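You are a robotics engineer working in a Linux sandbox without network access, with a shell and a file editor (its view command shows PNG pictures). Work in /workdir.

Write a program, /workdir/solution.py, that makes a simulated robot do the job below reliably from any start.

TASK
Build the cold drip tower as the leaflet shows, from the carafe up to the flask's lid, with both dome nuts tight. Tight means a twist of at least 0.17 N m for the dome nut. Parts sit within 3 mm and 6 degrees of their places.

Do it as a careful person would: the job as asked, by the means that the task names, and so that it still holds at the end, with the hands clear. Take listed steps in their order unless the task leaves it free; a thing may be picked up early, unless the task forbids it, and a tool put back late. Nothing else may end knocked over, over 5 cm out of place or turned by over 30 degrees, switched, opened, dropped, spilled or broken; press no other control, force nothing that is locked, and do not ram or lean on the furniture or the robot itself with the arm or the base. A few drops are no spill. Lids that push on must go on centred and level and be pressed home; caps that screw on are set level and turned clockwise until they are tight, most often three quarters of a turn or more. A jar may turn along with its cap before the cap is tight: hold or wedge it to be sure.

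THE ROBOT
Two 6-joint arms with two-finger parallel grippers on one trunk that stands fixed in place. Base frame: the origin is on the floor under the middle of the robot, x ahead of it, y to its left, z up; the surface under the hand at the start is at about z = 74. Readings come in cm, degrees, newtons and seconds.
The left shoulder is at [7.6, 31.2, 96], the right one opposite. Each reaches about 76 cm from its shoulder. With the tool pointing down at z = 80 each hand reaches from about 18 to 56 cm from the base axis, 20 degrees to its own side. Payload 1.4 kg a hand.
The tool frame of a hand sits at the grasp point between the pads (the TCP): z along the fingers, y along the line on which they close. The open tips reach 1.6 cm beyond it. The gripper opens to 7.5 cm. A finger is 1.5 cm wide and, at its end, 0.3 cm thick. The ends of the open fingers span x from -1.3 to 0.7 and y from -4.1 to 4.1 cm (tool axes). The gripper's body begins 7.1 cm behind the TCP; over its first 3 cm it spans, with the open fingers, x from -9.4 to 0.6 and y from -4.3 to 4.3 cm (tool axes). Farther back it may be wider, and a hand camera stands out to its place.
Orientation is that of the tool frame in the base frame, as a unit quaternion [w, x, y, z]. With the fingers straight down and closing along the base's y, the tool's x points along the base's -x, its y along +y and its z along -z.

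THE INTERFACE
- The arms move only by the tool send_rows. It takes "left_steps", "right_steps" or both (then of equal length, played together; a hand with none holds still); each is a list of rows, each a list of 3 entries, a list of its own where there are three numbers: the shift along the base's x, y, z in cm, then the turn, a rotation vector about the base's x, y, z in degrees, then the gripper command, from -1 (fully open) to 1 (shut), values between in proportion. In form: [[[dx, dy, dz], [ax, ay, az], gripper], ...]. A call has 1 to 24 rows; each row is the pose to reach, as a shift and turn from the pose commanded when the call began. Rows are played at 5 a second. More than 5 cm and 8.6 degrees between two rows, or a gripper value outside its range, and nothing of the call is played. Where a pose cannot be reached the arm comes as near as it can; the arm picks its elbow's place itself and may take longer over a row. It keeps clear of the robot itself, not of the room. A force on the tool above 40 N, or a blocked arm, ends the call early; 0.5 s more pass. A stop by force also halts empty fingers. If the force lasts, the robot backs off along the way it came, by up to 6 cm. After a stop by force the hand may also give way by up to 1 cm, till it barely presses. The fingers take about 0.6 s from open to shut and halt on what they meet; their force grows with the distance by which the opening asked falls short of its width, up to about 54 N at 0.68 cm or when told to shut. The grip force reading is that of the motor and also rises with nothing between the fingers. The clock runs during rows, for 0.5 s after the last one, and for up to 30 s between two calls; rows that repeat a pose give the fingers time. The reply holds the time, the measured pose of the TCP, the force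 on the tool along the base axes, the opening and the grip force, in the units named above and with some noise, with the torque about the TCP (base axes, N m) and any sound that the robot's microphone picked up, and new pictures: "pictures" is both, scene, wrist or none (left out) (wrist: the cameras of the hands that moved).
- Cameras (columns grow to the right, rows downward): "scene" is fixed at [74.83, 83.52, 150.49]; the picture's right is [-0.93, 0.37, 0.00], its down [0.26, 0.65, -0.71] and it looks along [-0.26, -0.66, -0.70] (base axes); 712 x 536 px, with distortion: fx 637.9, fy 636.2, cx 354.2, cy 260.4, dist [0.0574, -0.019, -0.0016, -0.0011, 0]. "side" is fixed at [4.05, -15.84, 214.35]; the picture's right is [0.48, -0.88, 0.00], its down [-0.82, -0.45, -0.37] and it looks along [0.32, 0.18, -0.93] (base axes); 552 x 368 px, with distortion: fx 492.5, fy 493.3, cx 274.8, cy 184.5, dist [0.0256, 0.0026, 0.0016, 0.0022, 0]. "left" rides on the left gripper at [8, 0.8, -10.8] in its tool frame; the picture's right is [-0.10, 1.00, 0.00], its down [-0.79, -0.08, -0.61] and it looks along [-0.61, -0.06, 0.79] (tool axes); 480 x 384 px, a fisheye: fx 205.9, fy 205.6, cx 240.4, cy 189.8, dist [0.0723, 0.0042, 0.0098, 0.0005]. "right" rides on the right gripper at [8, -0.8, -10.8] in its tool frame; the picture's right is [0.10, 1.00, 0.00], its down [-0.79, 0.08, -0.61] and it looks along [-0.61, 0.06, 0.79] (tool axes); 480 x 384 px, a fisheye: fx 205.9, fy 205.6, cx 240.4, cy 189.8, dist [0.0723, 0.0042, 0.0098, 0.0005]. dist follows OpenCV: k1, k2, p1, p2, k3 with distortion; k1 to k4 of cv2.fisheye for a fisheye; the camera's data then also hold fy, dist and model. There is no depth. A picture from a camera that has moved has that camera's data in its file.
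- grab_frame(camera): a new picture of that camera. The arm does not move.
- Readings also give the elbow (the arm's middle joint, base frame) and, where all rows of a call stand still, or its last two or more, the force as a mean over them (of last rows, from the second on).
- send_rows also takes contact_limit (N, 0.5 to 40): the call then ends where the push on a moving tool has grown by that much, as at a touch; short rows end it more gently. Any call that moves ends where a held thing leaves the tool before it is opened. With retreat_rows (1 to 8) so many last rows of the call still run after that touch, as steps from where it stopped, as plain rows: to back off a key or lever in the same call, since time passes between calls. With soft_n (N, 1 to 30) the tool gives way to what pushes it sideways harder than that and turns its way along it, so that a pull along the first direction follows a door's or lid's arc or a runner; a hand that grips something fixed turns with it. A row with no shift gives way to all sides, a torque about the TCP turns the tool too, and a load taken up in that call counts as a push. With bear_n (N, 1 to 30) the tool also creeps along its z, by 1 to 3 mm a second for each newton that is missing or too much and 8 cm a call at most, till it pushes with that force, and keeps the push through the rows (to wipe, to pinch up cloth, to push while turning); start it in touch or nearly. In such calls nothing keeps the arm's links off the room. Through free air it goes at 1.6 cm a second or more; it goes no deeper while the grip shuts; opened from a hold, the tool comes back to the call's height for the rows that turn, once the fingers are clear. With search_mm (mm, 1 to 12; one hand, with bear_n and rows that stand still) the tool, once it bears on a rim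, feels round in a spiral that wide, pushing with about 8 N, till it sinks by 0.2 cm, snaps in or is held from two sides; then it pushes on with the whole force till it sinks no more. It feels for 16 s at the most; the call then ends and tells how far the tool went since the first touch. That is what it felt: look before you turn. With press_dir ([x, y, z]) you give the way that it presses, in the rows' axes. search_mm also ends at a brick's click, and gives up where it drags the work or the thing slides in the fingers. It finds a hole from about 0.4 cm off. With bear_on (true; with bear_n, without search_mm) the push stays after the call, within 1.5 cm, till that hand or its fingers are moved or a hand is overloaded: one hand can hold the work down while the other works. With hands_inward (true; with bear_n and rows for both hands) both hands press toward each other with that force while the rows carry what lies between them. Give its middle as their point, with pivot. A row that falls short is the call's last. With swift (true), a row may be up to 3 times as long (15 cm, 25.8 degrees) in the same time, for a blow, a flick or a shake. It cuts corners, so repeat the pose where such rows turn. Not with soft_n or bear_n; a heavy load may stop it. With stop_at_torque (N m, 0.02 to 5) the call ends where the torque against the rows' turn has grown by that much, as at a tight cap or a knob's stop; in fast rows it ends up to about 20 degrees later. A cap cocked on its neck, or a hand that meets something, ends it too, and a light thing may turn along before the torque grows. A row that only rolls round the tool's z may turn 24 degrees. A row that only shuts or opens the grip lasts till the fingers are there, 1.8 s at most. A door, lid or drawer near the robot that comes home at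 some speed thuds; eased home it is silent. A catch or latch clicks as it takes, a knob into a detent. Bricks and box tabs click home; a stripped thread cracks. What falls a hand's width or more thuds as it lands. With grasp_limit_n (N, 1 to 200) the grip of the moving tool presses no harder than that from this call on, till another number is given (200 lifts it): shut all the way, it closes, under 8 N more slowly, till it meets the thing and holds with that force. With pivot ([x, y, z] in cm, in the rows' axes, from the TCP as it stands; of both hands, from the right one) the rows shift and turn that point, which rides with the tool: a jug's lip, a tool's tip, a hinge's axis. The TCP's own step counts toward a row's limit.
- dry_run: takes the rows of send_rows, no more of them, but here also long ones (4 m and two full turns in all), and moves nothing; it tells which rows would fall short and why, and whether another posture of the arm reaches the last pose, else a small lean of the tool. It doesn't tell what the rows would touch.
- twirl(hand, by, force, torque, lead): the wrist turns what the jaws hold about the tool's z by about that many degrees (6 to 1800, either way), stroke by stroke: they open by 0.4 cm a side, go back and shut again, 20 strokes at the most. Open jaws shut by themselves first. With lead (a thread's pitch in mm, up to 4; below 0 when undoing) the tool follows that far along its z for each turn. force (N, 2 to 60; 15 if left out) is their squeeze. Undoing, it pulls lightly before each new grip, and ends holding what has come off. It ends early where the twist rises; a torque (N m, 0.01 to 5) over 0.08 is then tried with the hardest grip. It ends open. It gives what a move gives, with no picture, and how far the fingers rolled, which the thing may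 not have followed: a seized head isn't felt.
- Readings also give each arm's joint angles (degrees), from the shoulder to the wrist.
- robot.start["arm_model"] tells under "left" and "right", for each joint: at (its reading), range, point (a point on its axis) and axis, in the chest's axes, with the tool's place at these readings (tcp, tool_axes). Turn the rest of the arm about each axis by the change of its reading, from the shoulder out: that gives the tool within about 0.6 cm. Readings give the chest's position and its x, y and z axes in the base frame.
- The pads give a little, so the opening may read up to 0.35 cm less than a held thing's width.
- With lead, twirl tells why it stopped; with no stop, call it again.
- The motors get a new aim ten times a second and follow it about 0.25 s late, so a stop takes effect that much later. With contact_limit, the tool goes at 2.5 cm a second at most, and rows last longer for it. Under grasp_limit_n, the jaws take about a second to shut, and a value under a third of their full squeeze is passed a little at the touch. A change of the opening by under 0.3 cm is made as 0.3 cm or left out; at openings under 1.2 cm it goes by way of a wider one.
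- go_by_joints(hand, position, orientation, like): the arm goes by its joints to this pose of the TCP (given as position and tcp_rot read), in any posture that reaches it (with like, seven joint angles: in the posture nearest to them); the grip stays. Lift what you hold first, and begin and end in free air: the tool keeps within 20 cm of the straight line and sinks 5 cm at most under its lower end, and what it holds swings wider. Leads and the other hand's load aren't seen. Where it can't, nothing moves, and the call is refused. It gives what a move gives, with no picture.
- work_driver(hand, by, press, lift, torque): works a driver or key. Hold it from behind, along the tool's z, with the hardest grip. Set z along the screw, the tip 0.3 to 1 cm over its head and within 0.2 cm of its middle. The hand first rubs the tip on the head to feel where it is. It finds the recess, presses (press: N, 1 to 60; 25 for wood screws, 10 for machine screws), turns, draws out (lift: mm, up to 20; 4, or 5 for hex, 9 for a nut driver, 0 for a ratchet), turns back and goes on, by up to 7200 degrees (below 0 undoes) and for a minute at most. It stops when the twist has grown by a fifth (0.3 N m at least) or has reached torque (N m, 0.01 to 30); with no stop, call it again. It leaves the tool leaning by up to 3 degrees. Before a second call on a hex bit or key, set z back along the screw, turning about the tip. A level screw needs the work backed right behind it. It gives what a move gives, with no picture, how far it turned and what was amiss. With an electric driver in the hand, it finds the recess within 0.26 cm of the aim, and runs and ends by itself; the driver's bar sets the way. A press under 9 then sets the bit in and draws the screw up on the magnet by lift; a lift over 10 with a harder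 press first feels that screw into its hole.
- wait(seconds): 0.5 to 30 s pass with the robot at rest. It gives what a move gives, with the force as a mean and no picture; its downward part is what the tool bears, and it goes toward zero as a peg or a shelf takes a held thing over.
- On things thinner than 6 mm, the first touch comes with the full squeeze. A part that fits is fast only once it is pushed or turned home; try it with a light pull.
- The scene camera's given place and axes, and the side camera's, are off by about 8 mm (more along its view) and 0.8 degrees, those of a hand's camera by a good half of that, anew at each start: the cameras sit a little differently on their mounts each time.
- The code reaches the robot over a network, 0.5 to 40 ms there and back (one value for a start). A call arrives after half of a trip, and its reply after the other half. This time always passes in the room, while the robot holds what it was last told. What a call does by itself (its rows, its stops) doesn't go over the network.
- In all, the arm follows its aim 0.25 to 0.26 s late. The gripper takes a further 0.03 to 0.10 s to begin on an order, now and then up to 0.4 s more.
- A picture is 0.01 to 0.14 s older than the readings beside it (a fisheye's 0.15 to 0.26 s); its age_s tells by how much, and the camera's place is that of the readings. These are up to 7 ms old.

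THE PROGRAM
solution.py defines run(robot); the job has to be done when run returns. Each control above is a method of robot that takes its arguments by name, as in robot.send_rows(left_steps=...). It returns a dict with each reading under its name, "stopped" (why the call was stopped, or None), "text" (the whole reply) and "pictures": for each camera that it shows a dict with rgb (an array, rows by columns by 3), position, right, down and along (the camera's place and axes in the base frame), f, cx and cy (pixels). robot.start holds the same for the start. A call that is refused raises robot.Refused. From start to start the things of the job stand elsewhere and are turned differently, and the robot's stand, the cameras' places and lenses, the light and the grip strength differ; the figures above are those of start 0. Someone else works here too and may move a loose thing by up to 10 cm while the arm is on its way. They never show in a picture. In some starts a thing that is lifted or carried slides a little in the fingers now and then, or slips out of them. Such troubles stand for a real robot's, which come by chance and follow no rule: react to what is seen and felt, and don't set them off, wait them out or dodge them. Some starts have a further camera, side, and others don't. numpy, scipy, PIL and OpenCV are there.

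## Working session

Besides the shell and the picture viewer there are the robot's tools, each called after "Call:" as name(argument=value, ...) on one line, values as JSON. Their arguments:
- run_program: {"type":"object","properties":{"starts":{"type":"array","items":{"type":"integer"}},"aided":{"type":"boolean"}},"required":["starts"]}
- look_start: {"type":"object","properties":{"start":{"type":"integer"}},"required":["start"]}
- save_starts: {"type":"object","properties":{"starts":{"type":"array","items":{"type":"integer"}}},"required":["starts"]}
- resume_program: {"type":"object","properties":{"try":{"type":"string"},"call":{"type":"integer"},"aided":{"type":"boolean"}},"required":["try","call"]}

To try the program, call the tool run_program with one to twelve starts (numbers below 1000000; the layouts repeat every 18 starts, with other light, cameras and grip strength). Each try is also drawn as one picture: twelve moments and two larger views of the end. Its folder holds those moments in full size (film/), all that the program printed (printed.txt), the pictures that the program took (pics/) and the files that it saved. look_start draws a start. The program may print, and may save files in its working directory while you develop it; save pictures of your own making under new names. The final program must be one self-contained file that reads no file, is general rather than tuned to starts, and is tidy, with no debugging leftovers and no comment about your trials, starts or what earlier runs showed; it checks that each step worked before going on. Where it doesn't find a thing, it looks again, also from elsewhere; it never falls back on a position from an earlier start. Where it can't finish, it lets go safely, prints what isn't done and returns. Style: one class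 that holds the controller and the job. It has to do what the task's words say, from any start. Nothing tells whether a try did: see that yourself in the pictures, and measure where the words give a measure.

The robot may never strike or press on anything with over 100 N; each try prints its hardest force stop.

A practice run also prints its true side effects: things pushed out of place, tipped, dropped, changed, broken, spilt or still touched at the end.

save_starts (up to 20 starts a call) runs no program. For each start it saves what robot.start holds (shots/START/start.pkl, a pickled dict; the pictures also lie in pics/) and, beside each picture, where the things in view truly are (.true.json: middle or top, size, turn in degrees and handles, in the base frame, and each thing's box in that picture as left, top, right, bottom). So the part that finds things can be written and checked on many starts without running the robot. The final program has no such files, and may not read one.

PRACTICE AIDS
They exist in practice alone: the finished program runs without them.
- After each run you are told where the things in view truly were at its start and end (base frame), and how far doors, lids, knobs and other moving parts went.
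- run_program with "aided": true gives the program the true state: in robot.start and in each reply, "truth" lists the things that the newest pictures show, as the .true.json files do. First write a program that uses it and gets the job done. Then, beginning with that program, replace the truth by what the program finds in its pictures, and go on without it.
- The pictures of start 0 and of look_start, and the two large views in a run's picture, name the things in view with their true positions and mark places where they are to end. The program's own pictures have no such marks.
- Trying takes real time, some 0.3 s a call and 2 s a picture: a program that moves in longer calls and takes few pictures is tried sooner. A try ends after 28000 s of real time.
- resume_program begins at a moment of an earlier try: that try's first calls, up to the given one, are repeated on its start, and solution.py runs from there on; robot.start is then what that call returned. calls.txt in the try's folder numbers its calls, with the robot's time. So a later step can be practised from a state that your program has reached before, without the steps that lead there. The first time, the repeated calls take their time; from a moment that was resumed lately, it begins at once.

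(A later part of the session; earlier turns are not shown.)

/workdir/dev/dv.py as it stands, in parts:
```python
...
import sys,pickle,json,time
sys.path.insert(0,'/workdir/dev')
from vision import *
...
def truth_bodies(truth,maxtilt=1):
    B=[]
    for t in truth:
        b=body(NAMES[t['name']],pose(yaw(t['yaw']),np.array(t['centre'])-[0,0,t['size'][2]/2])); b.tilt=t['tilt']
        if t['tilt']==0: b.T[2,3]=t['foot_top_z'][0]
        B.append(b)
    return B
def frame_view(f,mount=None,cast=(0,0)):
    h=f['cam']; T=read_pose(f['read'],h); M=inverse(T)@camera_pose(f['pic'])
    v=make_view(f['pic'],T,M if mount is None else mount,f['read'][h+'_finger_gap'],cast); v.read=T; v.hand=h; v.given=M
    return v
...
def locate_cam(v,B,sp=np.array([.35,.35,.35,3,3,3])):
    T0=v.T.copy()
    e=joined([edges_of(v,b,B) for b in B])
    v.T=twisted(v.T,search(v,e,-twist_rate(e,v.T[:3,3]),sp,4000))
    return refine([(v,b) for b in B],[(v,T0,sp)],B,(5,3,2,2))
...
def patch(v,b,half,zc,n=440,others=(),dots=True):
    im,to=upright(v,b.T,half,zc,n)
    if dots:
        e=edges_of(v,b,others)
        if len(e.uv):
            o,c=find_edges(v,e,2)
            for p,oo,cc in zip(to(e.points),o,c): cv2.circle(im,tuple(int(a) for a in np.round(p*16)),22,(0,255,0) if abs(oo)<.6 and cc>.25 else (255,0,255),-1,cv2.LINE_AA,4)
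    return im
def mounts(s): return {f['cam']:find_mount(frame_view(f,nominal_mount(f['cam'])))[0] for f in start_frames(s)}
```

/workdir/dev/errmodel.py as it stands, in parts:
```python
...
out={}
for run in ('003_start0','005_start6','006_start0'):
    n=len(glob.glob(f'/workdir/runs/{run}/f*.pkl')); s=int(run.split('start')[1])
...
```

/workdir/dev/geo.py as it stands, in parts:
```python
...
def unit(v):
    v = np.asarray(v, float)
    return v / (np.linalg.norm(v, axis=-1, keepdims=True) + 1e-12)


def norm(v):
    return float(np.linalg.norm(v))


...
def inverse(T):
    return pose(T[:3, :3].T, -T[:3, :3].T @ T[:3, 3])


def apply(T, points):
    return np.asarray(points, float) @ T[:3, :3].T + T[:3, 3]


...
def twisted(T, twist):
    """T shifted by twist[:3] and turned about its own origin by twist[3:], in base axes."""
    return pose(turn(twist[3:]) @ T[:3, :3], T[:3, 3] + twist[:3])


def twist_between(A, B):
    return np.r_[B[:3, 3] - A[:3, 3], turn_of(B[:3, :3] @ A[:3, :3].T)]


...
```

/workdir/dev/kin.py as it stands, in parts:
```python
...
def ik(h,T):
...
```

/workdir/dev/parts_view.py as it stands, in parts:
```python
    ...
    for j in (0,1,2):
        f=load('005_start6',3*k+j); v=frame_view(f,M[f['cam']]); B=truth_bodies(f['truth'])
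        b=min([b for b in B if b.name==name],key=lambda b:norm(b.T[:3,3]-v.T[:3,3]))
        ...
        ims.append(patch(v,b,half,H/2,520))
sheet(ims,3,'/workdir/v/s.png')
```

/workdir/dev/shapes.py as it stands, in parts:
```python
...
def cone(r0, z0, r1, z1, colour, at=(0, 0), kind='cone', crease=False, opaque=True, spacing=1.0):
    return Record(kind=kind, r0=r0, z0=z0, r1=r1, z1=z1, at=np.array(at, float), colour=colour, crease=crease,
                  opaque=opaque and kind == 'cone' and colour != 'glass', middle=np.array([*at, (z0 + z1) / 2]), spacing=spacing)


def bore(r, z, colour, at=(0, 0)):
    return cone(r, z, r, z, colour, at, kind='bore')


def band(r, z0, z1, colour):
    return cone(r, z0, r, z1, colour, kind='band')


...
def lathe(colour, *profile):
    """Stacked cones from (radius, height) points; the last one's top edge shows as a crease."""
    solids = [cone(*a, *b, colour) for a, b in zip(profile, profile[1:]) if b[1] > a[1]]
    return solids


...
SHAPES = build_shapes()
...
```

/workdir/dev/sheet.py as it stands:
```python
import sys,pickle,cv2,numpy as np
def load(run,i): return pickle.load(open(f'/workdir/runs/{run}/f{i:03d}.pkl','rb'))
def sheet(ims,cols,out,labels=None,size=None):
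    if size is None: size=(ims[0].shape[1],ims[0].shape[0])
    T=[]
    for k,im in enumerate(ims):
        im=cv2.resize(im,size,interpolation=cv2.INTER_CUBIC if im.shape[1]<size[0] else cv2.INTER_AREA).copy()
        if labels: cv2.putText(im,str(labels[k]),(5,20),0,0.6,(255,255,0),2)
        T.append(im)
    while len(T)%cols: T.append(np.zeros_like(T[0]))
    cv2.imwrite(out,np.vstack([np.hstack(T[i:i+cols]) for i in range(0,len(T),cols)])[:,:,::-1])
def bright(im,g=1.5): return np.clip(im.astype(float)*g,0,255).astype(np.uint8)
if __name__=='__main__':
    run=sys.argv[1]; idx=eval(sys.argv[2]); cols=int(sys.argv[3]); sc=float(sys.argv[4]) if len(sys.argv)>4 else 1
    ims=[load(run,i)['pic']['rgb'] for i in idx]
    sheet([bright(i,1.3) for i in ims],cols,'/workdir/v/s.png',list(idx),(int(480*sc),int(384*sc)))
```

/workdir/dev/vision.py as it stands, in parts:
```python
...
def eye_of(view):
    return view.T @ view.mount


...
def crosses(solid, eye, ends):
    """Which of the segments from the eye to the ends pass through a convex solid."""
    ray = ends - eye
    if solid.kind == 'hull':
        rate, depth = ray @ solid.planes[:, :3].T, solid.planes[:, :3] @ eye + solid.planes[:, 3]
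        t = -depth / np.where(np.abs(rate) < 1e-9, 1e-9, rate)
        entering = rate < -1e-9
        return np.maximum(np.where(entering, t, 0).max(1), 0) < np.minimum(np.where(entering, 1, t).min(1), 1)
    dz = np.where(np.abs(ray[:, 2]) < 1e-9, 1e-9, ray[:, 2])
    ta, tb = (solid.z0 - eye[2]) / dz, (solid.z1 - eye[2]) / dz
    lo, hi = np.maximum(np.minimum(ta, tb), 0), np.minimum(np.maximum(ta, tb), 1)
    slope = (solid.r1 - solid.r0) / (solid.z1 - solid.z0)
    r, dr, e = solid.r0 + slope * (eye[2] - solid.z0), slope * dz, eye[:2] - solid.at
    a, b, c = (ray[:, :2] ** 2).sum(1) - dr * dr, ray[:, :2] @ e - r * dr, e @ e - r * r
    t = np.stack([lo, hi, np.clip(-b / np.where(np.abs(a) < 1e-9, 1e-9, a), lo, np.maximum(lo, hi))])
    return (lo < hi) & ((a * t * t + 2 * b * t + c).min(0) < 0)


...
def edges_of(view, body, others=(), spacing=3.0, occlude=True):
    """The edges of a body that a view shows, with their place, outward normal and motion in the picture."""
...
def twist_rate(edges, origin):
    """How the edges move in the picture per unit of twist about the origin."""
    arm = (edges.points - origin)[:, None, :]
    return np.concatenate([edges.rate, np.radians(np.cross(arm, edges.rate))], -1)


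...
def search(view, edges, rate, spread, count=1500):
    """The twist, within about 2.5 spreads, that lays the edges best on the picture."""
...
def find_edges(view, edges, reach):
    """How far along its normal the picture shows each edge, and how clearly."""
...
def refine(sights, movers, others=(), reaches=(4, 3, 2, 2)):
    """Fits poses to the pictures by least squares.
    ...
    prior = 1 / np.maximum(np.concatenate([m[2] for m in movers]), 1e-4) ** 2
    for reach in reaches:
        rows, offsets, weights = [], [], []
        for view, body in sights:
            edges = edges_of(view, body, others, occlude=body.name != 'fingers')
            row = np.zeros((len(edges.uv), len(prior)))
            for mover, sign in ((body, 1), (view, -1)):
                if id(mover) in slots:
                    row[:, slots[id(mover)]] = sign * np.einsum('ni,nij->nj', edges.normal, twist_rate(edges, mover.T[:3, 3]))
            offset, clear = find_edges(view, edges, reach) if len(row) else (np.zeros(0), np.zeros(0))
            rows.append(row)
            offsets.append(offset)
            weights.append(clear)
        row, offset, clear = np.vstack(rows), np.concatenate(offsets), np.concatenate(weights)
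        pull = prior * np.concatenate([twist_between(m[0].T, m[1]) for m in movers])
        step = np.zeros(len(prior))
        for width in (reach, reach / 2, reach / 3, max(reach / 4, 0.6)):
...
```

```bash
cd /workdir/dev; cat > /tmp/z.py <<'E'
import sys; sys.path.insert(0,'/workdir/dev')
from dv import *
import kin
log=pickle.load(open('/workdir/runs/008_start0/log.pkl','rb')); M=mounts(0)
C0={}; v0=None
for h,C,T,F,t,n in log:
    C0.setdefault(h,C)
    s=f'{h[0]} cmd {C[:3,3]-C0[h][:3,3]} err {twist_between(C,T)} dq {kin.ik(h,T)-kin.ik(h,C)} F {F[0].round(1)}'
    if n is not None and h=='right':
        f=load('008_start0',n); v=frame_view(f,M[h]); B=[b for b in truth_bodies(f['truth']) if b.tilt==0]
        if v0 is None: locate_cam(v,B); v0=twist_between(v.read,v.T)
        v.T=twisted(v.T,v0); refine([(v,b) for b in B],[(v,v.T.copy(),np.array([.3,.3,.3,1,1,1]))],B,(3,2,2))
        s+=f' true {twist_between(v.read,v.T)-v0}'
    print(s.replace('  ',' '))
E
python3 /tmp/z.py
```

```text
r cmd [0. 0. 0.] err [-0.09 0.1 -0.02 0.16 0.23 0.25] dq [ 0.07 -0.04 -0.03 0.21 0.31 0.03] F [0.9 2. 1. ] true [ 0.3  0.01 0.13 -2.36 -0.73 0.56]
r cmd [0.15 0.  0. ] err [-0.12 0.03 0.01 0.2 -0.03 0.15] dq [ 0.04 -0.33 0.3 -0.07 0.2  0.03] F [-0.7 -0.5 0.7] true [-0.03 0.01 0.01 -0.01 0.04 0.04]
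r cmd [0.3 0. 0. ] err [-0.24 -0.04 -0.12 -0.01 0.23 0.06] dq [ 0.09 -0.29 0.42 0.1  0.05 0.09] F [-1.3 0.3 -0.5]
r cmd [0.45 0.  0. ] err [-0.33 0.01 -0.26 -0.05 0.33 0.17] dq [ 0.23 -0.2  0.64 -0.08 0.03 0.12] F [-2.5 -0.6 -0.3] true [-0.02 0.  0.11 -0.01 -0.07 -0.04]
r cmd [0.6 0. 0. ] err [-0.22 0.03 -0.17 -0.01 0.33 0.06] dq [ 0.17 -0.06 0.28 0.14 0.03 0.19] F [-0.6 0.2 0.1]
r cmd [0.75 0.  0. ] err [-0.21 -0.07 -0.11 -0.18 0.23 -0.13] dq [ 0.14 -0.18 0.28 0.23 -0.22 0.17] F [-2.7 -0.8 0.7] true [-0.02 -0.01 -0.  0.05 -0.02 0.09]
r cmd [0.6 0. 0. ] err [-0.05 -0.08 -0.14 -0.22 0.33 -0.03] dq [-0.07 0.21 -0.04 0.2 -0.01 -0.07] F [-0.5 1.5 0. ] true [-0.01 -0.01 -0.01 0.05 -0.11 -0.03]
r cmd [0.45 0.  0. ] err [ 0.08 -0.04 0.06 -0.11 -0.03 0.02] dq [-0.1  0.06 -0.19 0.1 -0.01 -0.17] F [1.5 1.4 0.3]
r cmd [0.3 0. 0. ] err [ 0.02 -0.07 -0.11 -0.16 0.18 0.12] dq [-0.16 0.21 -0.01 -0.05 0.14 -0.26] F [1. 0.4 0.4] true [ 0.05 -0.1 -0.  0.01 -0.03 -0.2 ]
r cmd [0.15 0.  0. ] err [ 0.06 -0.09 -0.18 -0.16 0.18 0.12] dq [-0.24 0.36 0.05 -0.27 0.2 -0.32] F [ 1.8 -0.1 0.9]
r cmd [0. 0. 0.] err [ 0.17 -0.1  0.  -0.01 -0.03 0.06] dq [-0.37 0.21 -0.15 -0.2  0.27 -0.35] F [1.6 0. 0.8] true [ 0.05 -0.15 -0.02 -0.04 -0.  -0.17]
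r cmd [-0.15 0.  0. ] err [ 0.21 -0.03 -0.03 -0.01 -0.03 0.06] dq [-0.27 0.41 -0.24 -0.28 0.21 -0.28] F [0.6 0.3 0. ]
r cmd [-0.3 0.  0. ] err [ 0.21 0.02 0.01 0.1 -0.18 0.11] dq [-0.21 0.31 -0.16 -0.43 0.21 -0.24] F [ 2.1 1. -0.4] true [ 0.05 -0.14 0.  -0.09 -0.02 -0.27]
r cmd [-0.45 0.  0. ] err [ 0.21 0.02 0.04 0.1 -0.18 0.11] dq [-0.21 0.27 -0.2 -0.35 0.21 -0.24] F [ 1.6 0.7 -0.6]
r cmd [-0.45 0.15 0. ] err [ 0.1  0.04 0.04 0.06 -0.18 0.21] dq [-0.07 0.06 -0.02 -0.3  0.16 -0.24] F [-1.5 -2.1 -1.5] true [ 0.07 -0.23 0.01 -0.04 0.02 -0.29]
r cmd [-0.45 0.3  0. ] err [ 0.06 -0.01 0.03 0.06 -0.18 0.21] dq [-0.12 -0.07 0.11 -0.32 0.2 -0.29] F [-0.4 -1.3 -0.7]
r cmd [-0.45 0.45 0. ] err [-0.  -0.06 0.03 0.06 -0.18 0.21] dq [-0.16 -0.25 0.27 -0.31 0.22 -0.32] F [-1. -1. -0.8] true [ 0.05 -0.18 0.03 -0.03 -0.08 -0.31]
r cmd [-0.45 0.6  0. ] err [-0.08 -0.06 -0.09 -0.05 -0.03 0.17] dq [-0.05 -0.15 0.39 -0.31 0.1 -0.21] F [-0.8 -0.7 -0.3]
r cmd [-0.45 0.75 0. ] err [-0.08 -0.21 -0.09 -0.05 -0.03 0.17] dq [-0.34 -0.33 0.56 -0.38 0.29 -0.44] F [-0.8 -1.1 -0.1] true [ 0.07 -0.18 0.03 -0.  -0.1 -0.27]
r cmd [-0.45 0.6  0. ] err [-0.07 -0.08 -0.09 -0.01 -0.03 0.06] dq [-0.09 -0.15 0.38 -0.3  0.08 -0.13] F [ 0.1 -0.1 -0.2] true [ 0.06 -0.15 0.03 -0.03 -0.09 -0.17]
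r cmd [-0.45 0.45 0. ] err [-0.03 -0.02 -0.09 0.04 -0.03 -0.04] dq [-0.  0.01 0.24 -0.28 -0.01 0.05] F [ 0.3 0. -0.6]
r cmd [-0.45 0.3  0. ] err [-0.  0.05 -0.08 -0.07 -0.03 -0.09] dq [ 0.17 0.19 0.05 -0.17 -0.23 0.15] F [0.7 1.6 0.1] true [-0.01 0.01 0.02 0.03 -0.08 0.01]
r cmd [-0.45 0.15 0. ] err [ 0.04 0.07 -0.05 -0.13 -0.18 -0.24] dq [ 0.28 0.23 -0.  -0.24 -0.49 0.27] F [0.4 0.5 0.3]
r cmd [-0.45 0.  0. ] err [ 0.05 0.19 -0.06 -0.13 -0.18 -0.24] dq [ 0.51 0.41 -0.13 -0.22 -0.64 0.45] F [ 1.3 2.3 -0.6] true [ 0.01 -0.01 0.04 -0.03 0.02 0.08]
r cmd [-0.45 -0.15 0. ] err [ 0.09 0.07 -0.03 -0.18 -0.03 -0.13] dq [ 0.18 0.37 -0.25 -0.03 -0.34 0.13] F [0.6 1.2 1. ]
r cmd [-0.45 -0.3  0. ] err [-0.  0.04 -0.08 -0.22 0.08 -0.03] dq [ 0.18 0.26 -0.08 0.01 -0.26 0.05] F [ 2.1 2.6 -0.7] true [ 0.03 0.05 0.02 -0.1 -0.03 -0.12]
r cmd [-0.45 -0.45 0. ] err [ 0.04 -0.01 -0.04 -0.18 0.08 -0.13] dq [ 0.05 0.24 -0.17 0.09 -0.21 0.06] F [ 0.4 0.7 -0.4]
r cmd [-0.45 -0.45 0.15] err [-0.02 0.02 -0.06 -0.18 -0.03 -0.13] dq [ 0.2  0.12 0.04 -0.07 -0.35 0.14] F [-1.1 0.5 -3. ] true [ 0.05 -0.02 0.01 -0.04 -0.08 -0.05]
r cmd [-0.45 -0.45 0.3 ] err [-0.05 0.02 -0.24 -0.22 0.08 -0.03] dq [ 0.19 0.32 0.27 -0.41 -0.27 0.06] F [ 0.2 0.5 -0.6]
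r cmd [-0.45 -0.45 0.45] err [-0.15 0.06 -0.21 -0.33 0.08 -0.07] dq [ 0.44 0.16 0.31 -0.19 -0.53 0.22] F [-1.2 -0.8 -2.8] true [ 0.05 -0.13 -0.04 0.06 0.01 -0.09]
r cmd [-0.45 -0.45 0.6 ] err [-0.08 -0.03 -0.19 -0.18 -0.03 -0.13] dq [ 0.16 0.09 0.4 -0.4 -0.32 0.11] F [-0.7 0.4 -1.2]
r cmd [-0.45 -0.45 0.75] err [-0.13 0.01 -0.27 -0.26 0.08 0.08] dq [ 0.24 0.16 0.48 -0.46 -0.26 -0.01] F [ 0.9 -0.6 -3.5] true [ 0.03 -0.13 -0.04 0.07 -0.05 -0.2 ]
r cmd [-0.45 -0.45 0.6 ] err [-0.09 -0.09 -0.15 -0.22 0.23 -0.03] dq [-0.03 0.07 0.17 0.04 -0.07 -0.07] F [0. 1.6 0.7] true [-0.02 -0.02 0.02 -0.06 -0.11 -0.11]
r cmd [-0.45 -0.45 0.45] err [-0.11 -0.02 -0.  -0.22 0.23 -0.03] dq [ 0.13 -0.06 -0.1  0.49 -0.18 0.06] F [ 0.8 0.6 -0.8]
r cmd [-0.45 -0.45 0.3 ] err [-0.04 0.02 0.22 -0.07 -0.03 -0.09] dq [ 0.15 -0.3 -0.31 0.66 -0.22 0.14] F [0.7 0.4 1.6] true [ 0.05 -0.07 0.02 -0.04 -0.17 -0.07]
r cmd [-0.45 -0.45 0.15] err [ 0.02 0.02 0.26 -0.07 -0.18 -0.09] dq [ 0.13 -0.3 -0.32 0.51 -0.25 0.07] F [-0.1 -0.3 -0.2]
r cmd [-0.45 -0.45 0. ] err [ 0.12 0.04 0.23 -0.07 -0.28 -0.09] dq [ 0.1 -0.08 -0.36 0.22 -0.26 0.01] F [-0.2 0.7 0.3] true [-0.01 -0.01 0.01 -0.07 -0.02 -0.13]
r cmd [-0.45 -0.45 -0.15] err [ 0.08 0.04 0.29 -0.02 -0.28 -0.19] dq [ 0.15 -0.24 -0.39 0.44 -0.34 0.16] F [-0.4 0.2 2. ]
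r cmd [-0.45 -0.45 -0.3 ] err [ 0.08 -0.  0.21 -0.07 -0.13 -0.09] dq [ 0.02 -0.12 -0.37 0.4 -0.16 -0. ] F [-0.7 0.8 0.6] true [-0.01 0.  0.01 -0.1 -0.05 -0.08]
r cmd [-0.45 -0.45 -0.45] err [-0.04 0.01 0.18 -0.11 -0.03 0.02] dq [ 0.12 -0.29 -0.22 0.53 -0.15 0. ] F [-0.5 0.3 0.5]
r cmd [-0.45 -0.45 1.55] err [-0.14 -0.04 -0.4 -0.33 0.18 -0.07] dq [ 0.2  0.3  0.61 -0.58 -0.34 0.07] F [-1.5 -0.4 -1. ] true [ 0.02 -0.1 -0.08 0.15 -0.13 -0.06]
r cmd [-0.45 -0.45 1.55] err [-0.14 -0.04 -0.4 -0.33 0.18 -0.07] dq [ 0.2  0.3  0.61 -0.58 -0.34 0.07] F [-0.7 -0.5 -1.3]
r cmd [-0.45 -0.45 -0.45] err [-0.01 -0.03 0.17 -0.07 -0.18 -0.09] dq [ 0.06 -0.32 -0.08 0.27 -0.2  0.02] F [ 0.1 -0.5 2.2] true [ 0.03 -0.04 0.1 -0.06 0.01 -0.03]
r cmd [-0.45 -0.45 -0.45] err [-0.02 -0.03 0.13 -0.18 -0.03 -0.13] dq [ 0.1 -0.18 -0.19 0.44 -0.28 0.06] F [ 0.4 -0.2 0.4]
r cmd [ 1.55 -0.45 -0.45] err [-0.23 -0.06 -0.21 -0.28 0.23 -0.18] dq [ 0.23 -0.05 0.42 0.01 -0.39 0.2 ] F [-1.6 0.4 -0.2] true [-0.1 -0.02 0.08 -0.03 0.01 0.04]
r cmd [ 1.55 -0.45 -0.45] err [-0.24 -0.06 -0.21 -0.28 0.23 -0.18] dq [ 0.24 -0.07 0.43 0.02 -0.4  0.21] F [-1.7 -0.8 0. ]
r cmd [-0.45 -0.45 -0.45] err [ 0.13 0.06 -0.03 0.1 -0.18 0.11] dq [-0.05 0.24 -0.01 -0.48 0.11 -0.11] F [ 1.  0.6 -0.6] true [ 0.14 -0.15 0.02 -0.05 -0.02 -0.28]
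r cmd [-0.45 -0.45 -0.45] err [ 0.13 0.06 -0.04 0.1 -0.18 0.11] dq [-0.05 0.26 0.01 -0.51 0.11 -0.11] F [ 1.6 0.1 -0.3]
r cmd [-0.45 1.55 -0.45] err [-0.17 -0.05 -0.1  0.1 -0.03 0.1 ] dq [ 0.02 -0.33 0.58 -0.33 0.11 -0.02] F [-1. -1.2 -0.2] true [ 0.12 -0.24 0.09 -0.1 -0.25 -0.24]
r cmd [-0.45 1.55 -0.45] err [-0.16 -0.05 -0.09 0.1 -0.03 0.1 ] dq [ 0.01 -0.33 0.55 -0.31 0.11 -0.02] F [-0.8 -0.8 -0.5]
r cmd [-0.45 -0.45 -0.45] err [-0.07 0.17 0.  -0.28 0.08 -0.18] dq [ 0.59 0.21 -0.28 0.41 -0.67 0.45] F [ 1.4 0. -0.1] true [ 0.01 0.03 -0.01 -0.01 -0.05 0.07]
r cmd [-0.45 -0.45 -0.45] err [-0.09 0.13 -0.1 -0.28 0.08 -0.18] dq [ 0.53 0.25 -0.05 0.13 -0.63 0.4 ] F [ 1.5 0.8 -0.8]
r cmd [-0.45 -0.45 1.55] err [-0.14 -0.04 -0.35 -0.18 -0.03 -0.13] dq [ 0.2  0.1  0.78 -0.78 -0.35 0.14] F [-2.3 0.1 -1.5]
r cmd [-0.45 -0.45 1.25] err [-0.13 -0.04 -0.05 -0.18 -0.03 -0.13] dq [ 0.19 -0.19 0.27 0.02 -0.34 0.13] F [0.1 0.8 0.6]
r cmd [-0.45 -0.45 0.95] err [-0.01 -0.  0.14 -0.07 -0.18 -0.09] dq [ 0.12 -0.23 -0.08 0.19 -0.24 0.06] F [0.3 0.8 0.9]
r cmd [-0.45 -0.45 0.65] err [-0.08 0.04 0.09 -0.07 -0.13 -0.09] dq [ 0.26 -0.25 0.04 0.18 -0.32 0.19] F [-1. -0.1 0.5]
r cmd [-0.45 -0.45 0.35] err [-0.12 0.01 0.17 -0.07 -0.18 -0.09] dq [ 0.25 -0.49 0.06 0.36 -0.33 0.17] F [-0.4 -0.2 2.2]
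r cmd [-0.45 -0.45 0.05] err [-0.07 -0.  0.11 -0.07 -0.18 -0.09] dq [ 0.18 -0.33 0.08 0.15 -0.28 0.11] F [0.2 0.2 0.1]
r cmd [-0.45 -0.45 -0.25] err [-0.18 0.02 0.17 -0.17 -0.13 -0.13] dq [ 0.39 -0.55 0.06 0.52 -0.51 0.26] F [-0.1 0.2 1.1]
r cmd [-0.45 -0.45 -0.55] err [-0.12 -0.  0.13 -0.17 -0.13 -0.13] dq [ 0.29 -0.4  0.05 0.36 -0.44 0.18] F [-0.3 -0.6 0.7]
r cmd [-0.45 -0.45 -0.85] err [-0.12 0.01 0.23 -0.17 -0.13 -0.13] dq [ 0.31 -0.53 -0.11 0.65 -0.46 0.19] F [ 0.3 -0.5 1.3]
l cmd [0. 0. 0.] err [ 0.1 -0.03 0.14 0.08 -0.24 -0.08] dq [-0.09 -0.07 -0.14 -0.05 0.05 0.03] F [0.2 0.5 1.4]
l cmd [0.15 0.  0. ] err [-0.1  0.06 -0.1  0.03 0.27 0.06] dq [0.09 0.05 0.06 0.15 0.02 0.06] F [-4.2 -0.3 -1.2]
l cmd [0.3 0. 0. ] err [-0.18 -0.04 -0.26 0.03 0.49 -0.02] dq [-0.08 0.12 0.26 0.1  0.09 0.01] F [-2.5 0.3 1.1]
l cmd [0.45 0.  0. ] err [-0.2 -0.02 -0.14 0.07 0.28 -0.04] dq [-0.04 -0.16 0.35 0.06 0.07 0.07] F [-1.5 0.9 -1.8]
l cmd [0.6 0. 0. ] err [-0.13 0.  -0.11 0.07 0.28 -0.04] dq [-0.02 -0.03 0.16 0.12 0.05 0.09] F [-0.9 0.3 -1. ]
l cmd [0.75 0.  0. ] err [-0.17 -0.08 -0.08 0.07 0.28 -0.04] dq [-0.17 -0.16 0.2  0.24 0.16 -0.03] F [-1.6 0.9 -0.6]
l cmd [0.6 0. 0. ] err [-0.03 0.01 -0.06 0.07 0.28 -0.04] dq [-0.01 0.15 -0.13 0.23 0.05 0.09] F [ 0.1 0.3 -0.2]
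l cmd [0.45 0.  0. ] err [ 0.09 -0.05 0.02 0.  0.11 -0.07] dq [-0.1  0.23 -0.33 0.21 0.03 -0.01] F [1.2 0.2 0.2]
l cmd [0.3 0. 0. ] err [ 0.12 -0.03 0.02 0.  0.11 -0.07] dq [-0.06 0.3 -0.39 0.2  0.  0.01] F [ 1.6 0.4 -0.4]
l cmd [0.15 0.  0. ] err [ 0.19 -0.01 0.09 0.08 0.02 0.07] dq [-0.12 0.36 -0.55 0.23 0.19 -0.08] F [ 0.9 0.5 -0.6]
l cmd [0. 0. 0.] err [ 0.11 -0.02 0.02 0.06 0.13 0.07] dq [-0.12 0.31 -0.39 0.23 0.18 -0.09] F [ 3.6 -0.7 0.6]
l cmd [-0.15 0.  0. ] err [0.12 0.05 0.  0.06 0.13 0.07] dq [ 0.02 0.36 -0.39 0.14 0.09 0.01] F [1.3 0.6 0.5]
l cmd [-0.3 0.  0. ] err [ 0.18 0.  0.08 0.02 0.01 -0.08] dq [-0.02 0.32 -0.49 0.16 -0.02 0.06] F [1.2 0.2 0.4]
l cmd [-0.45 0.  0. ] err [0.12 0.01 0.03 0.06 0.13 0.07] dq [-0.06 0.33 -0.43 0.23 0.15 -0.05] F [ 1.8 0.3 -0.9]
l cmd [-0.45 0.15 0. ] err [ 0.04 -0.01 -0.02 0.06 0.13 0.07] dq [-0.09 0.19 -0.18 0.13 0.16 -0.07] F [ 0.7 -0.5 0.3]
l cmd [-0.45 0.3  0. ] err [ 0.02 0.02 -0.02 0.14 0.25 0.13] dq [-0.09 0.23 -0.27 0.29 0.27 -0.04] F [ 0.6 -1.5 -0.4]
l cmd [-0.45 0.45 0. ] err [ 0.02 -0.08 -0.02 0.14 0.25 0.13] dq [-0.29 0.21 -0.26 0.33 0.41 -0.2 ] F [-0.8 -0.7 0.5]
l cmd [-0.45 0.6  0. ] err [-0.01 -0.02 -0.02 0.14 0.25 0.13] dq [-0.17 0.15 -0.21 0.31 0.32 -0.1 ] F [-0.6 -0.7 0.5]
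l cmd [-0.45 0.75 0. ] err [-0.01 -0.01 -0.01 0.14 0.25 0.13] dq [-0.15 0.14 -0.22 0.33 0.31 -0.08] F [ 0. -0.4 0. ]
l cmd [-0.45 0.6  0. ] err [-0.02 0.05 -0.01 0.13 0.29 0.1 ] dq [-0.01 0.16 -0.25 0.37 0.2  0.03] F [0.8 0.3 0. ]
l cmd [-0.45 0.45 0. ] err [-0.03 0.12 0.  0.07 0.28 -0.04] dq [ 0.21 0.11 -0.23 0.33 -0.1  0.26] F [-0.3 -0.6 0.6]
l cmd [-0.45 0.3  0. ] err [ 0.04 0.04 -0.03 -0.03 0.26 -0.08] dq [ 0.1  0.27 -0.31 0.27 -0.13 0.14] F [-2.3 0.7 -0.8]
l cmd [-0.45 0.15 0. ] err [ 0.07 0.06 -0.02 0.03 0.16 -0.2 ] dq [ 0.14 0.25 -0.25 0.09 -0.2  0.29] F [-1.5 -0.5 -0.1]
l cmd [-0.45 0.  0. ] err [ 0.11 0.03 -0.01 -0.07 0.14 -0.24] dq [ 0.14 0.31 -0.33 0.11 -0.3  0.25] F [ 1.  0.9 -1.2]
l cmd [-0.45 -0.15 0. ] err [ 0.1  0.1  0.01 -0.07 0.14 -0.24] dq [ 0.29 0.28 -0.35 0.13 -0.4  0.36] F [ 0.3 0.3 -1. ]
l cmd [-0.45 -0.3  0. ] err [ 0.13 0.11 -0.01 -0.04 -0.  -0.23] dq [ 0.29 0.28 -0.21 -0.16 -0.38 0.36] F [0.2 0.5 0.3]
l cmd [-0.45 -0.45 0. ] err [ 0.17 0.11 0.  -0.04 -0.  -0.23] dq [ 0.29 0.36 -0.31 -0.14 -0.38 0.36] F [-0.2 1.2 -0.5]
l cmd [-0.45 -0.45 0.15] err [ 0.06 0.09 -0.18 0.01 0.27 -0.19] dq [ 0.21 0.45 -0.09 -0.18 -0.25 0.32] F [ 0.2 0.8 -1. ]
l cmd [-0.45 -0.45 0.3 ] err [-0.07 0.03 -0.35 -0.04 0.52 -0.19] dq [ 0.13 0.46 0.18 -0.17 -0.22 0.24] F [-0.7 1.2 -0.8]
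l cmd [-0.45 -0.45 0.45] err [ 0.01 0.05 -0.29 -0.02 0.41 -0.2 ] dq [ 0.15 0.52 0.04 -0.21 -0.24 0.28] F [ 2.4 0.9 -0.4]
l cmd [-0.45 -0.45 0.6 ] err [-0.06 0.12 -0.29 -0.02 0.41 -0.2 ] dq [ 0.31 0.36 0.18 -0.22 -0.34 0.39] F [ 0.3 0. -0.5]
l cmd [-0.45 -0.45 0.75] err [-0.  0.06 -0.23 0.01 0.27 -0.19] dq [ 0.16 0.35 0.13 -0.28 -0.22 0.29] F [-0.7 0.6 -0.7]
l cmd [-0.45 -0.45 0.6 ] err [-0.  0.08 -0.09 0.01 0.27 -0.19] dq [ 0.2  0.22 -0.11 0.07 -0.24 0.32] F [-0.2 0. -0.5]
l cmd [-0.45 -0.45 0.45] err [ 0.02 0.08 0.07 -0.09 0.25 -0.23] dq [ 0.27 0.1 -0.4  0.47 -0.39 0.32] F [-0.3 -0.4 0.3]
l cmd [-0.45 -0.45 0.3 ] err [ 0.06 0.04 0.16 0.  0.11 -0.07] dq [ 0.09 0.05 -0.49 0.52 -0.1  0.13] F [0.7 0.1 0.6]
l cmd [-0.45 -0.45 0.15] err [ 0.11 0.04 0.33 0.07 0.02 -0.18] dq [ 0.08 -0.07 -0.73 0.76 -0.13 0.25] F [ 0.1 -0.2 0.7]
l cmd [-0.45 -0.45 0. ] err [ 0.03 0.05 0.25 0.  0.11 -0.07] dq [ 0.11 -0.11 -0.57 0.76 -0.12 0.15] F [-0.7 0.  0.5]
l cmd [-0.45 -0.45 -0.15] err [ 0.07 0.04 0.28 0.07 0.02 -0.18] dq [ 0.09 -0.13 -0.56 0.64 -0.14 0.25] F [0.4 0.1 0.2]
l cmd [-0.45 -0.45 -0.3 ] err [-0.06 0.03 0.17 -0.03 0.26 -0.08] dq [ 0.1 -0.17 -0.42 0.81 -0.14 0.13] F [-0.1 0.7 0.9]
l cmd [-0.45 -0.45 -0.45] err [-0.01 0.05 0.3  0.02 0.01 -0.08] dq [ 0.12 -0.33 -0.44 0.74 -0.12 0.16] F [-0.1 -0.1 0.7]
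l cmd [-0.45 -0.45 1.55] err [-0.07 -0.07 -0.22 -0.05 0.36 -0.08] dq [-0.1  0.23 0.13 0.02 -0.01 -0.04] F [ 0.5 0.6 -1.5]
l cmd [-0.45 -0.45 1.55] err [-0.06 -0.07 -0.22 -0.05 0.36 -0.08] dq [-0.1  0.25 0.11 0.02 -0.  -0.04] F [ 0.4 0.4 -1.7]
l cmd [-0.45 -0.45 -0.45] err [ 0.01 -0.13 0.35 0.  0.11 -0.07] dq [-0.25 -0.29 -0.68 1.11 0.13 -0.13] F [-0.3 0.7 1.3]
l cmd [-0.45 -0.45 -0.45] err [ 0.02 -0.1  0.36 -0.04 -0.  -0.23] dq [-0.12 -0.37 -0.57 0.92 -0.1  0.05] F [ 0.9 -0.4 0.2]
l cmd [ 1.55 -0.45 -0.45] err [-0.37 0.03 -0.09 -0.13 0.72 -0.07] dq [ 0.17 -0.33 0.14 0.89 -0.22 0.12] F [-4.2 -0.9 -0.6]
l cmd [ 1.55 -0.45 -0.45] err [-0.19 -0.04 -0.06 -0.04 0.52 -0.19] dq [ 0.  -0.1 -0.04 0.62 -0.14 0.14] F [-0.5 1.3 -0.3]
l cmd [-0.45 -0.45 -0.45] err [ 0.13 -0.04 -0.04 0.  0.11 -0.07] dq [-0.08 0.38 -0.31 0.04 0.01 -0. ] F [ 1.4 -0.2 0. ]
l cmd [-0.45 -0.45 -0.45] err [ 0.13 -0.04 -0.04 0.  0.11 -0.07] dq [-0.08 0.38 -0.31 0.04 0.01 -0. ] F [ 0.4 -0.4 -0.2]
l cmd [-0.45 1.55 -0.45] err [-0.02 -0.15 0.01 0.06 0.13 0.07] dq [-0.36 -0.02 -0.08 0.27 0.36 -0.27] F [ 0.3 -0.7 2.1]
l cmd [-0.45 1.55 -0.45] err [-0.02 -0.11 0.03 0.06 0.13 0.07] dq [-0.28 -0.03 -0.12 0.3  0.3 -0.21] F [ 0.5 -0.2 0.6]
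l cmd [-0.45 -0.45 -0.45] err [ 0.11 0.11 -0.01 0.  0.11 -0.07] dq [ 0.23 0.33 -0.32 0.05 -0.2  0.23] F [-2.2 0.2 -0.1]
l cmd [-0.45 -0.45 -0.45] err [ 0.11 0.09 -0.01 -0.11 0.13 -0.14] dq [ 0.26 0.32 -0.35 0.11 -0.35 0.23] F [0.2 0.5 0.1]
l cmd [-0.45 -0.45 1.55] err [-0.13 -0.  -0.27 -0.03 0.26 -0.08] dq [ 0.05 0.07 0.45 -0.28 -0.1  0.09] F [-0.3 1.2 -1.4]
l cmd [-0.45 -0.45 1.25] err [-0.06 -0.03 0.07 0.  0.11 -0.07] dq [-0.04 -0.14 -0.11 0.35 -0.02 0.03] F [-1.2 1.2 -0.1]
l cmd [-0.45 -0.45 0.95] err [ 0.01 -0.07 0.14 0.07 0.02 -0.18] dq [-0.13 -0.12 -0.23 0.34 0.01 0.09] F [-0.2 0.8 1.2]
l cmd [-0.45 -0.45 0.65] err [ 0.01 0.01 0.18 0.  0.11 -0.07] dq [ 0.04 -0.08 -0.43 0.6 -0.07 0.09] F [ 0. -0.2 2. ]
l cmd [-0.45 -0.45 0.35] err [ 0.03 -0.06 0.13 0.02 0.01 -0.08] dq [-0.12 -0.07 -0.26 0.34 0.04 -0.01] F [-0.4 1.1 -0.7]
l cmd [-0.45 -0.45 0.05] err [ 0.08 0.08 0.21 -0.02 -0.  0.02] dq [ 0.16 -0.01 -0.51 0.5 -0.11 0.09] F [ 0.7 -1.1 1.3]
l cmd [-0.45 -0.45 -0.25] err [0.08 0.01 0.16 0.06 0.13 0.07] dq [-0.05 0.11 -0.55 0.58 0.14 -0.05] F [0.8 0.2 0.5]
l cmd [-0.45 -0.45 -0.55] err [ 0.1  0.02 0.26 0.02 0.01 -0.08] dq [ 0.04 -0.05 -0.6  0.63 -0.06 0.11] F [-0.7 0.4 0.4]
l cmd [-0.45 -0.45 -0.85] err [ 0.04 -0.  0.18 0.07 0.02 -0.18] dq [ 0.01 -0.12 -0.33 0.42 -0.09 0.2 ] F [0.6 0.1 0.7]
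```

```bash
cd /workdir/dev
python3 - <<'E'
s=open('vision.py').read()
s=s.replace('''    t = np.stack([lo, hi, np.clip(''','''    if solid.kind == 'band':
        root = np.sqrt(np.maximum(b * b - a * c, 0))
        t = np.stack([-b - root, -b + root]) / a
        return (root > 0) & ((t > lo) & (t < hi)).any(0)
    t = np.stack([lo, hi, np.clip(''')
open('vision.py','w').write(s)
s=open('shapes.py').read()
s=s.replace("opaque=opaque and kind == 'cone' and colour != 'glass'","opaque=opaque and kind != 'bore' and colour != 'glass'")
open('shapes.py','w').write(s)
E
cat > fitshape.py <<'E'
from dv import *
def solid_rates(solids,P):
    """per local point: nearest cone solid, and weights"""
    best=np.full(len(P),9.); idx=np.zeros(len(P),int); tt=np.zeros(len(P))
    for i,s in enumerate(solids):
        if s.kind=='hull': continue
        rz=np.c_[np.linalg.norm(P[:,:2]-s.at,axis=1),P[:,2]]; a=np.array([s.r0,s.z0]); d=np.array([s.r1,s.z1])-a
        t=np.clip((rz-a)@d/(d@d+1e-12),0,1); e=np.linalg.norm(rz-a-t[:,None]*d,axis=1)
        m=e<best-1e-6; best[m]=e[m]; idx[m]=i; tt[m]=t[m]
    return idx,tt,best<1e-3
def place(solids,idx,tt,dirs):
    A=np.array([[s.r0,s.z0,s.r1,s.z1,*s.at] if s.kind!='hull' else [0]*6 for s in solids])[idx]
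    r=A[:,0]+tt*(A[:,2]-A[:,0]); z=A[:,1]+tt*(A[:,3]-A[:,1])
    return np.c_[A[:,4:]+r[:,None]*dirs,z]
def fit(make,p0,sig,sights,iters=(3,2,2,1.5,1.5)):
    p=np.array(p0,float); n=len(p); K=len(sights); T0=[b.T.copy() for v,b,sp,o in sights]
    for reach in iters:
        H=np.zeros((n+6*K,)*2); g=np.zeros(n+6*K); S=make(*p)
        for k,(v,b,sp,others) in enumerate(sights):
            b.solids=S; e=edges_of(v,b,others)
            if len(e.uv)<5: continue
            o,c=find_edges(v,e,reach); P=apply(inverse(b.T),e.points); idx,tt,ok=solid_rates(S,P)
            dirs=unit(P[:,:2]-np.array([s.at if s.kind!='hull' else [0,0] for s in S])[idx]); P0=place(S,idx,tt,dirs)
            R=np.zeros((len(o),n+6*K)); nr=np.einsum('ni,nij->nj',e.normal,e.rate)
            for j in range(n): R[:,j]=(((place(make(*(p+1e-3*np.eye(n)[j])),idx,tt,dirs)-P0)/1e-3@b.T[:3,:3].T)*nr).sum(1)*ok
            R[:,n+6*k:n+6*k+6]=np.einsum('ni,nij->nj',e.normal,twist_rate(e,b.T[:3,3]))
            w=c/(1+(o/(reach/2))**2)**2/.8**2; H+=(R.T*w)@R; g+=(R.T*w)@o
        pr=1/np.maximum(np.r_[sig,np.concatenate([s[2] for s in sights])],1e-4)**2
        d=np.linalg.solve(H+np.diag(pr),g+pr*np.r_[p0-p,np.concatenate([twist_between(s[1].T,T) for s,T in zip(sights,T0)])])
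        p+=d[:n]
        for k,s in enumerate(sights): s[1].T=twisted(s[1].T,d[n+6*k:n+6*k+6])
    for s in sights: s[1].solids=make(*p)
    return p,np.sqrt(np.diag(np.linalg.inv(H+np.diag(pr))))[:n]
MAKE=dict(
lid=(lambda r0,z1,R,z2,R2,z3,rk,z4,rt,H: lathe('beech',(r0,0),(r0,z1),(R,z1),(R,z2),(R2,z3),(rk,z3),(rk,z4),(rt,H)),[2.5,.7,2.95,1.35,2.8,1.5,.78,2.95,.62,3.1],[.2,.2,.02,.2,.2,.2,.2,.2,.2,.03]),
seal=(lambda r0,z1,R,H,rb: lathe('red',(r0,0),(r0,z1),(R,z1),(R,H))+[bore(rb,H,'red')],[1.75,1.4,2.2,2.3,1.2],[.2,.2,.02,.03,.2]),
dish=(lambda r0,z1,R,H,rb: lathe('steel',(r0,0),(r0,z1),(R,z1),(R,H))+[bore(rb,H,'steel')],[2.4,.7,2.9,1.7,2.1],[.2,.2,.02,.03,.2]),
filter=(lambda R,z1,rs,z2,rk,z3,rt,H: lathe('steel',(R,0),(R,z1),(rs,z1),(rs,z2),(rk,z2),(rk,z3),(rt,H)),[2.4,.5,.3,3.2,.7,4.55,.55,4.7],[.02,.2,.2,.2,.2,.2,.2,.03]),
collar=(lambda r0,z1,R,H,rb: lathe('white',(r0,0),(r0,z1),(R,z1),(R,H))+[bore(rb,H,'white')],[1.6,.8,2.5,2.2,2.2],[.2,.2,.02,.03,.2]),
valve=(lambda rt,z0,r0,z1,R,H,rb: lathe('brass',(.1,0),(rt,z0),(r0,z0),(r0,z1),(R,z1),(R,H))+[bore(rb,H,'brass')],[.7,1.4,2.0,2.2,2.5,4,1.8],[.2,.2,.2,.2,.02,.03,.2]),
flask=(lambda r0,z1,Rg,z2,R,H: lathe('glass',(r0,0),(r0,z1),(Rg,z1),(Rg,z2))+[band(R,z2,H,'blue')],[1.1,2.6,2.85,8.5,2.9,9.5],[.2,.3,.1,.2,.03,.03]),
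beaker=(lambda r0,z1,Rg,z2,R,H: lathe('glass',(r0,0),(r0,z1),(Rg,z1),(Rg,z2))+[band(R,z2,H,'maroon')],[2,1,2.75,6.3,2.8,7.2],[.2,.3,.1,.2,.03,.03]),
carafe=(lambda Rg,z1,rn,z2,R,H: lathe('glass',(Rg,0),(Rg,z1),(rn,z2))+[band(R,z2,H,'brown')],[2.9,5.7,2.05,7.6,2.1,8.6],[.02,.3,.2,.2,.2,.03]),
nut=(lambda R,z1,r2,z2,r3,z3,r4,H: lathe('brass',(R,0),(R,z1),(r2,z2),(r3,z3),(r4,H)),[1.2,1.3,1.05,1.7,.75,2.1,.25,2.4],[.03,.2,.2,.05,.2,.05,.2,.03]),
spacer=(lambda R,H,rb: lathe('brass',(R,0),(R,H))+[bore(rb,H,'brass')],[.8,10.5,.5],[.05,.03,.2]))
if __name__=='__main__':
    order=['lid','seal','dish','filter','collar','flask','beaker','carafe','nut','valve','spacer']
    for n,(mk,p,s) in MAKE.items(): SHAPES[n]=mk(*p)
    VS=[]
    for run,s,idx in (('005_start6',6,range(33)),('003_start0',0,[0,1,2,3,4,5,9,10,14,15,16,17,18])):
        M=mounts(s)
        for i in idx:
            f=load(run,i); v=frame_view(f,M[f['cam']]); B=truth_bodies(f['truth'])
            held=min([b for b in B if b.name==order[i//3]],key=lambda b:norm(b.T[:3,3]-v.T[:3,3])) if s==6 and i%3==2 else None
            locate_cam(v,[x for x in B if x.tilt==0 and x is not held]); VS.append((v,B,held))
    ims=[]
    for name,(mk,p0,sig) in MAKE.items():
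        S=[]
        for v,B,held in VS:
            for b in B:
                if b.name!=name or norm(b.T[:3,3]-eye_of(v)[:3,3])>24 or (b is held and name=='seal') or len(edges_of(v,b,B).uv)<25: continue
                sp=np.array([.3,.3,.3,3,3,0]) if b is held else np.array([.1,.1,.1,.4,.4,0])
                e=edges_of(v,b,B); b.T=twisted(b.T,search(v,e,twist_rate(e,b.T[:3,3]),sp)); S.append((v,b,sp,B))
        p,sd=fit(mk,np.array(p0,float),np.array(sig),S); print(name,len(S),p,sd)
        if name in sys.argv[1:]:
            S.sort(key=lambda s:norm(s[1].T[:3,3]-eye_of(s[0])[:3,3])); H=max(s.z1 for s in mk(*p))
            ims+=[patch(v,b,max(3.6,H*.62) if name!='nut' else 2,H/2,400,B) for v,b,sp,B in S[:4]]
    sheet(ims,4,'/workdir/v/s.png')
E
time python3 fitshape.py nut spacer lid flask
```

```text
lid 12 [2.45 0.64 2.94 1.33 2.83 1.49 0.78 2.87 0.58 3.07] [0.02 0.02 0.01 0.02 0.01 0.02 0.01 0.02 0.02 0.02]
seal 10 [1.77 1.44 2.22 2.22 1.22] [0.01 0.02 0.01 0.01 0.  ]
dish 11 [2.28 0.64 2.9  1.69 2.13] [0.03 0.02 0.01 0.02 0.01]
filter 14 [2.36 0.56 0.3  3.18 0.69 4.5  0.54 4.66] [0.01 0.02 0.01 0.02 0.   0.02 0.02 0.02]
collar 9 [1.54 0.86 2.51 2.17 2.19] [0.02 0.02 0.01 0.02 0.01]
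valve 8 [0.72 1.45 1.97 2.17 2.48 4.   1.84] [0.18 0.03 0.02 0.02 0.01 0.02 0.01]
flask 7 [1.13 2.75 2.89 8.52 2.91 9.51] [0.02 0.03 0.01 0.02 0.01 0.02]
beaker 9 [1.89 1.19 2.8  6.15 2.82 7.16] [0.02 0.02 0.01 0.02 0.01 0.02]
carafe 7 [2.93 5.69 2.11 7.51 2.14 8.52] [0.01 0.03 0.02 0.02 0.01 0.02]
nut 8 [1.2  1.15 1.03 1.72 0.92 1.95 0.33 2.37] [0.01 0.03 0.01 0.03 0.01 0.02 0.04 0.02]
spacer 10 [ 0.79 10.5   0.44] [0.   0.02 0.02]
real	0m34.484s
user	0m45.313s
sys	0m1.033s
```

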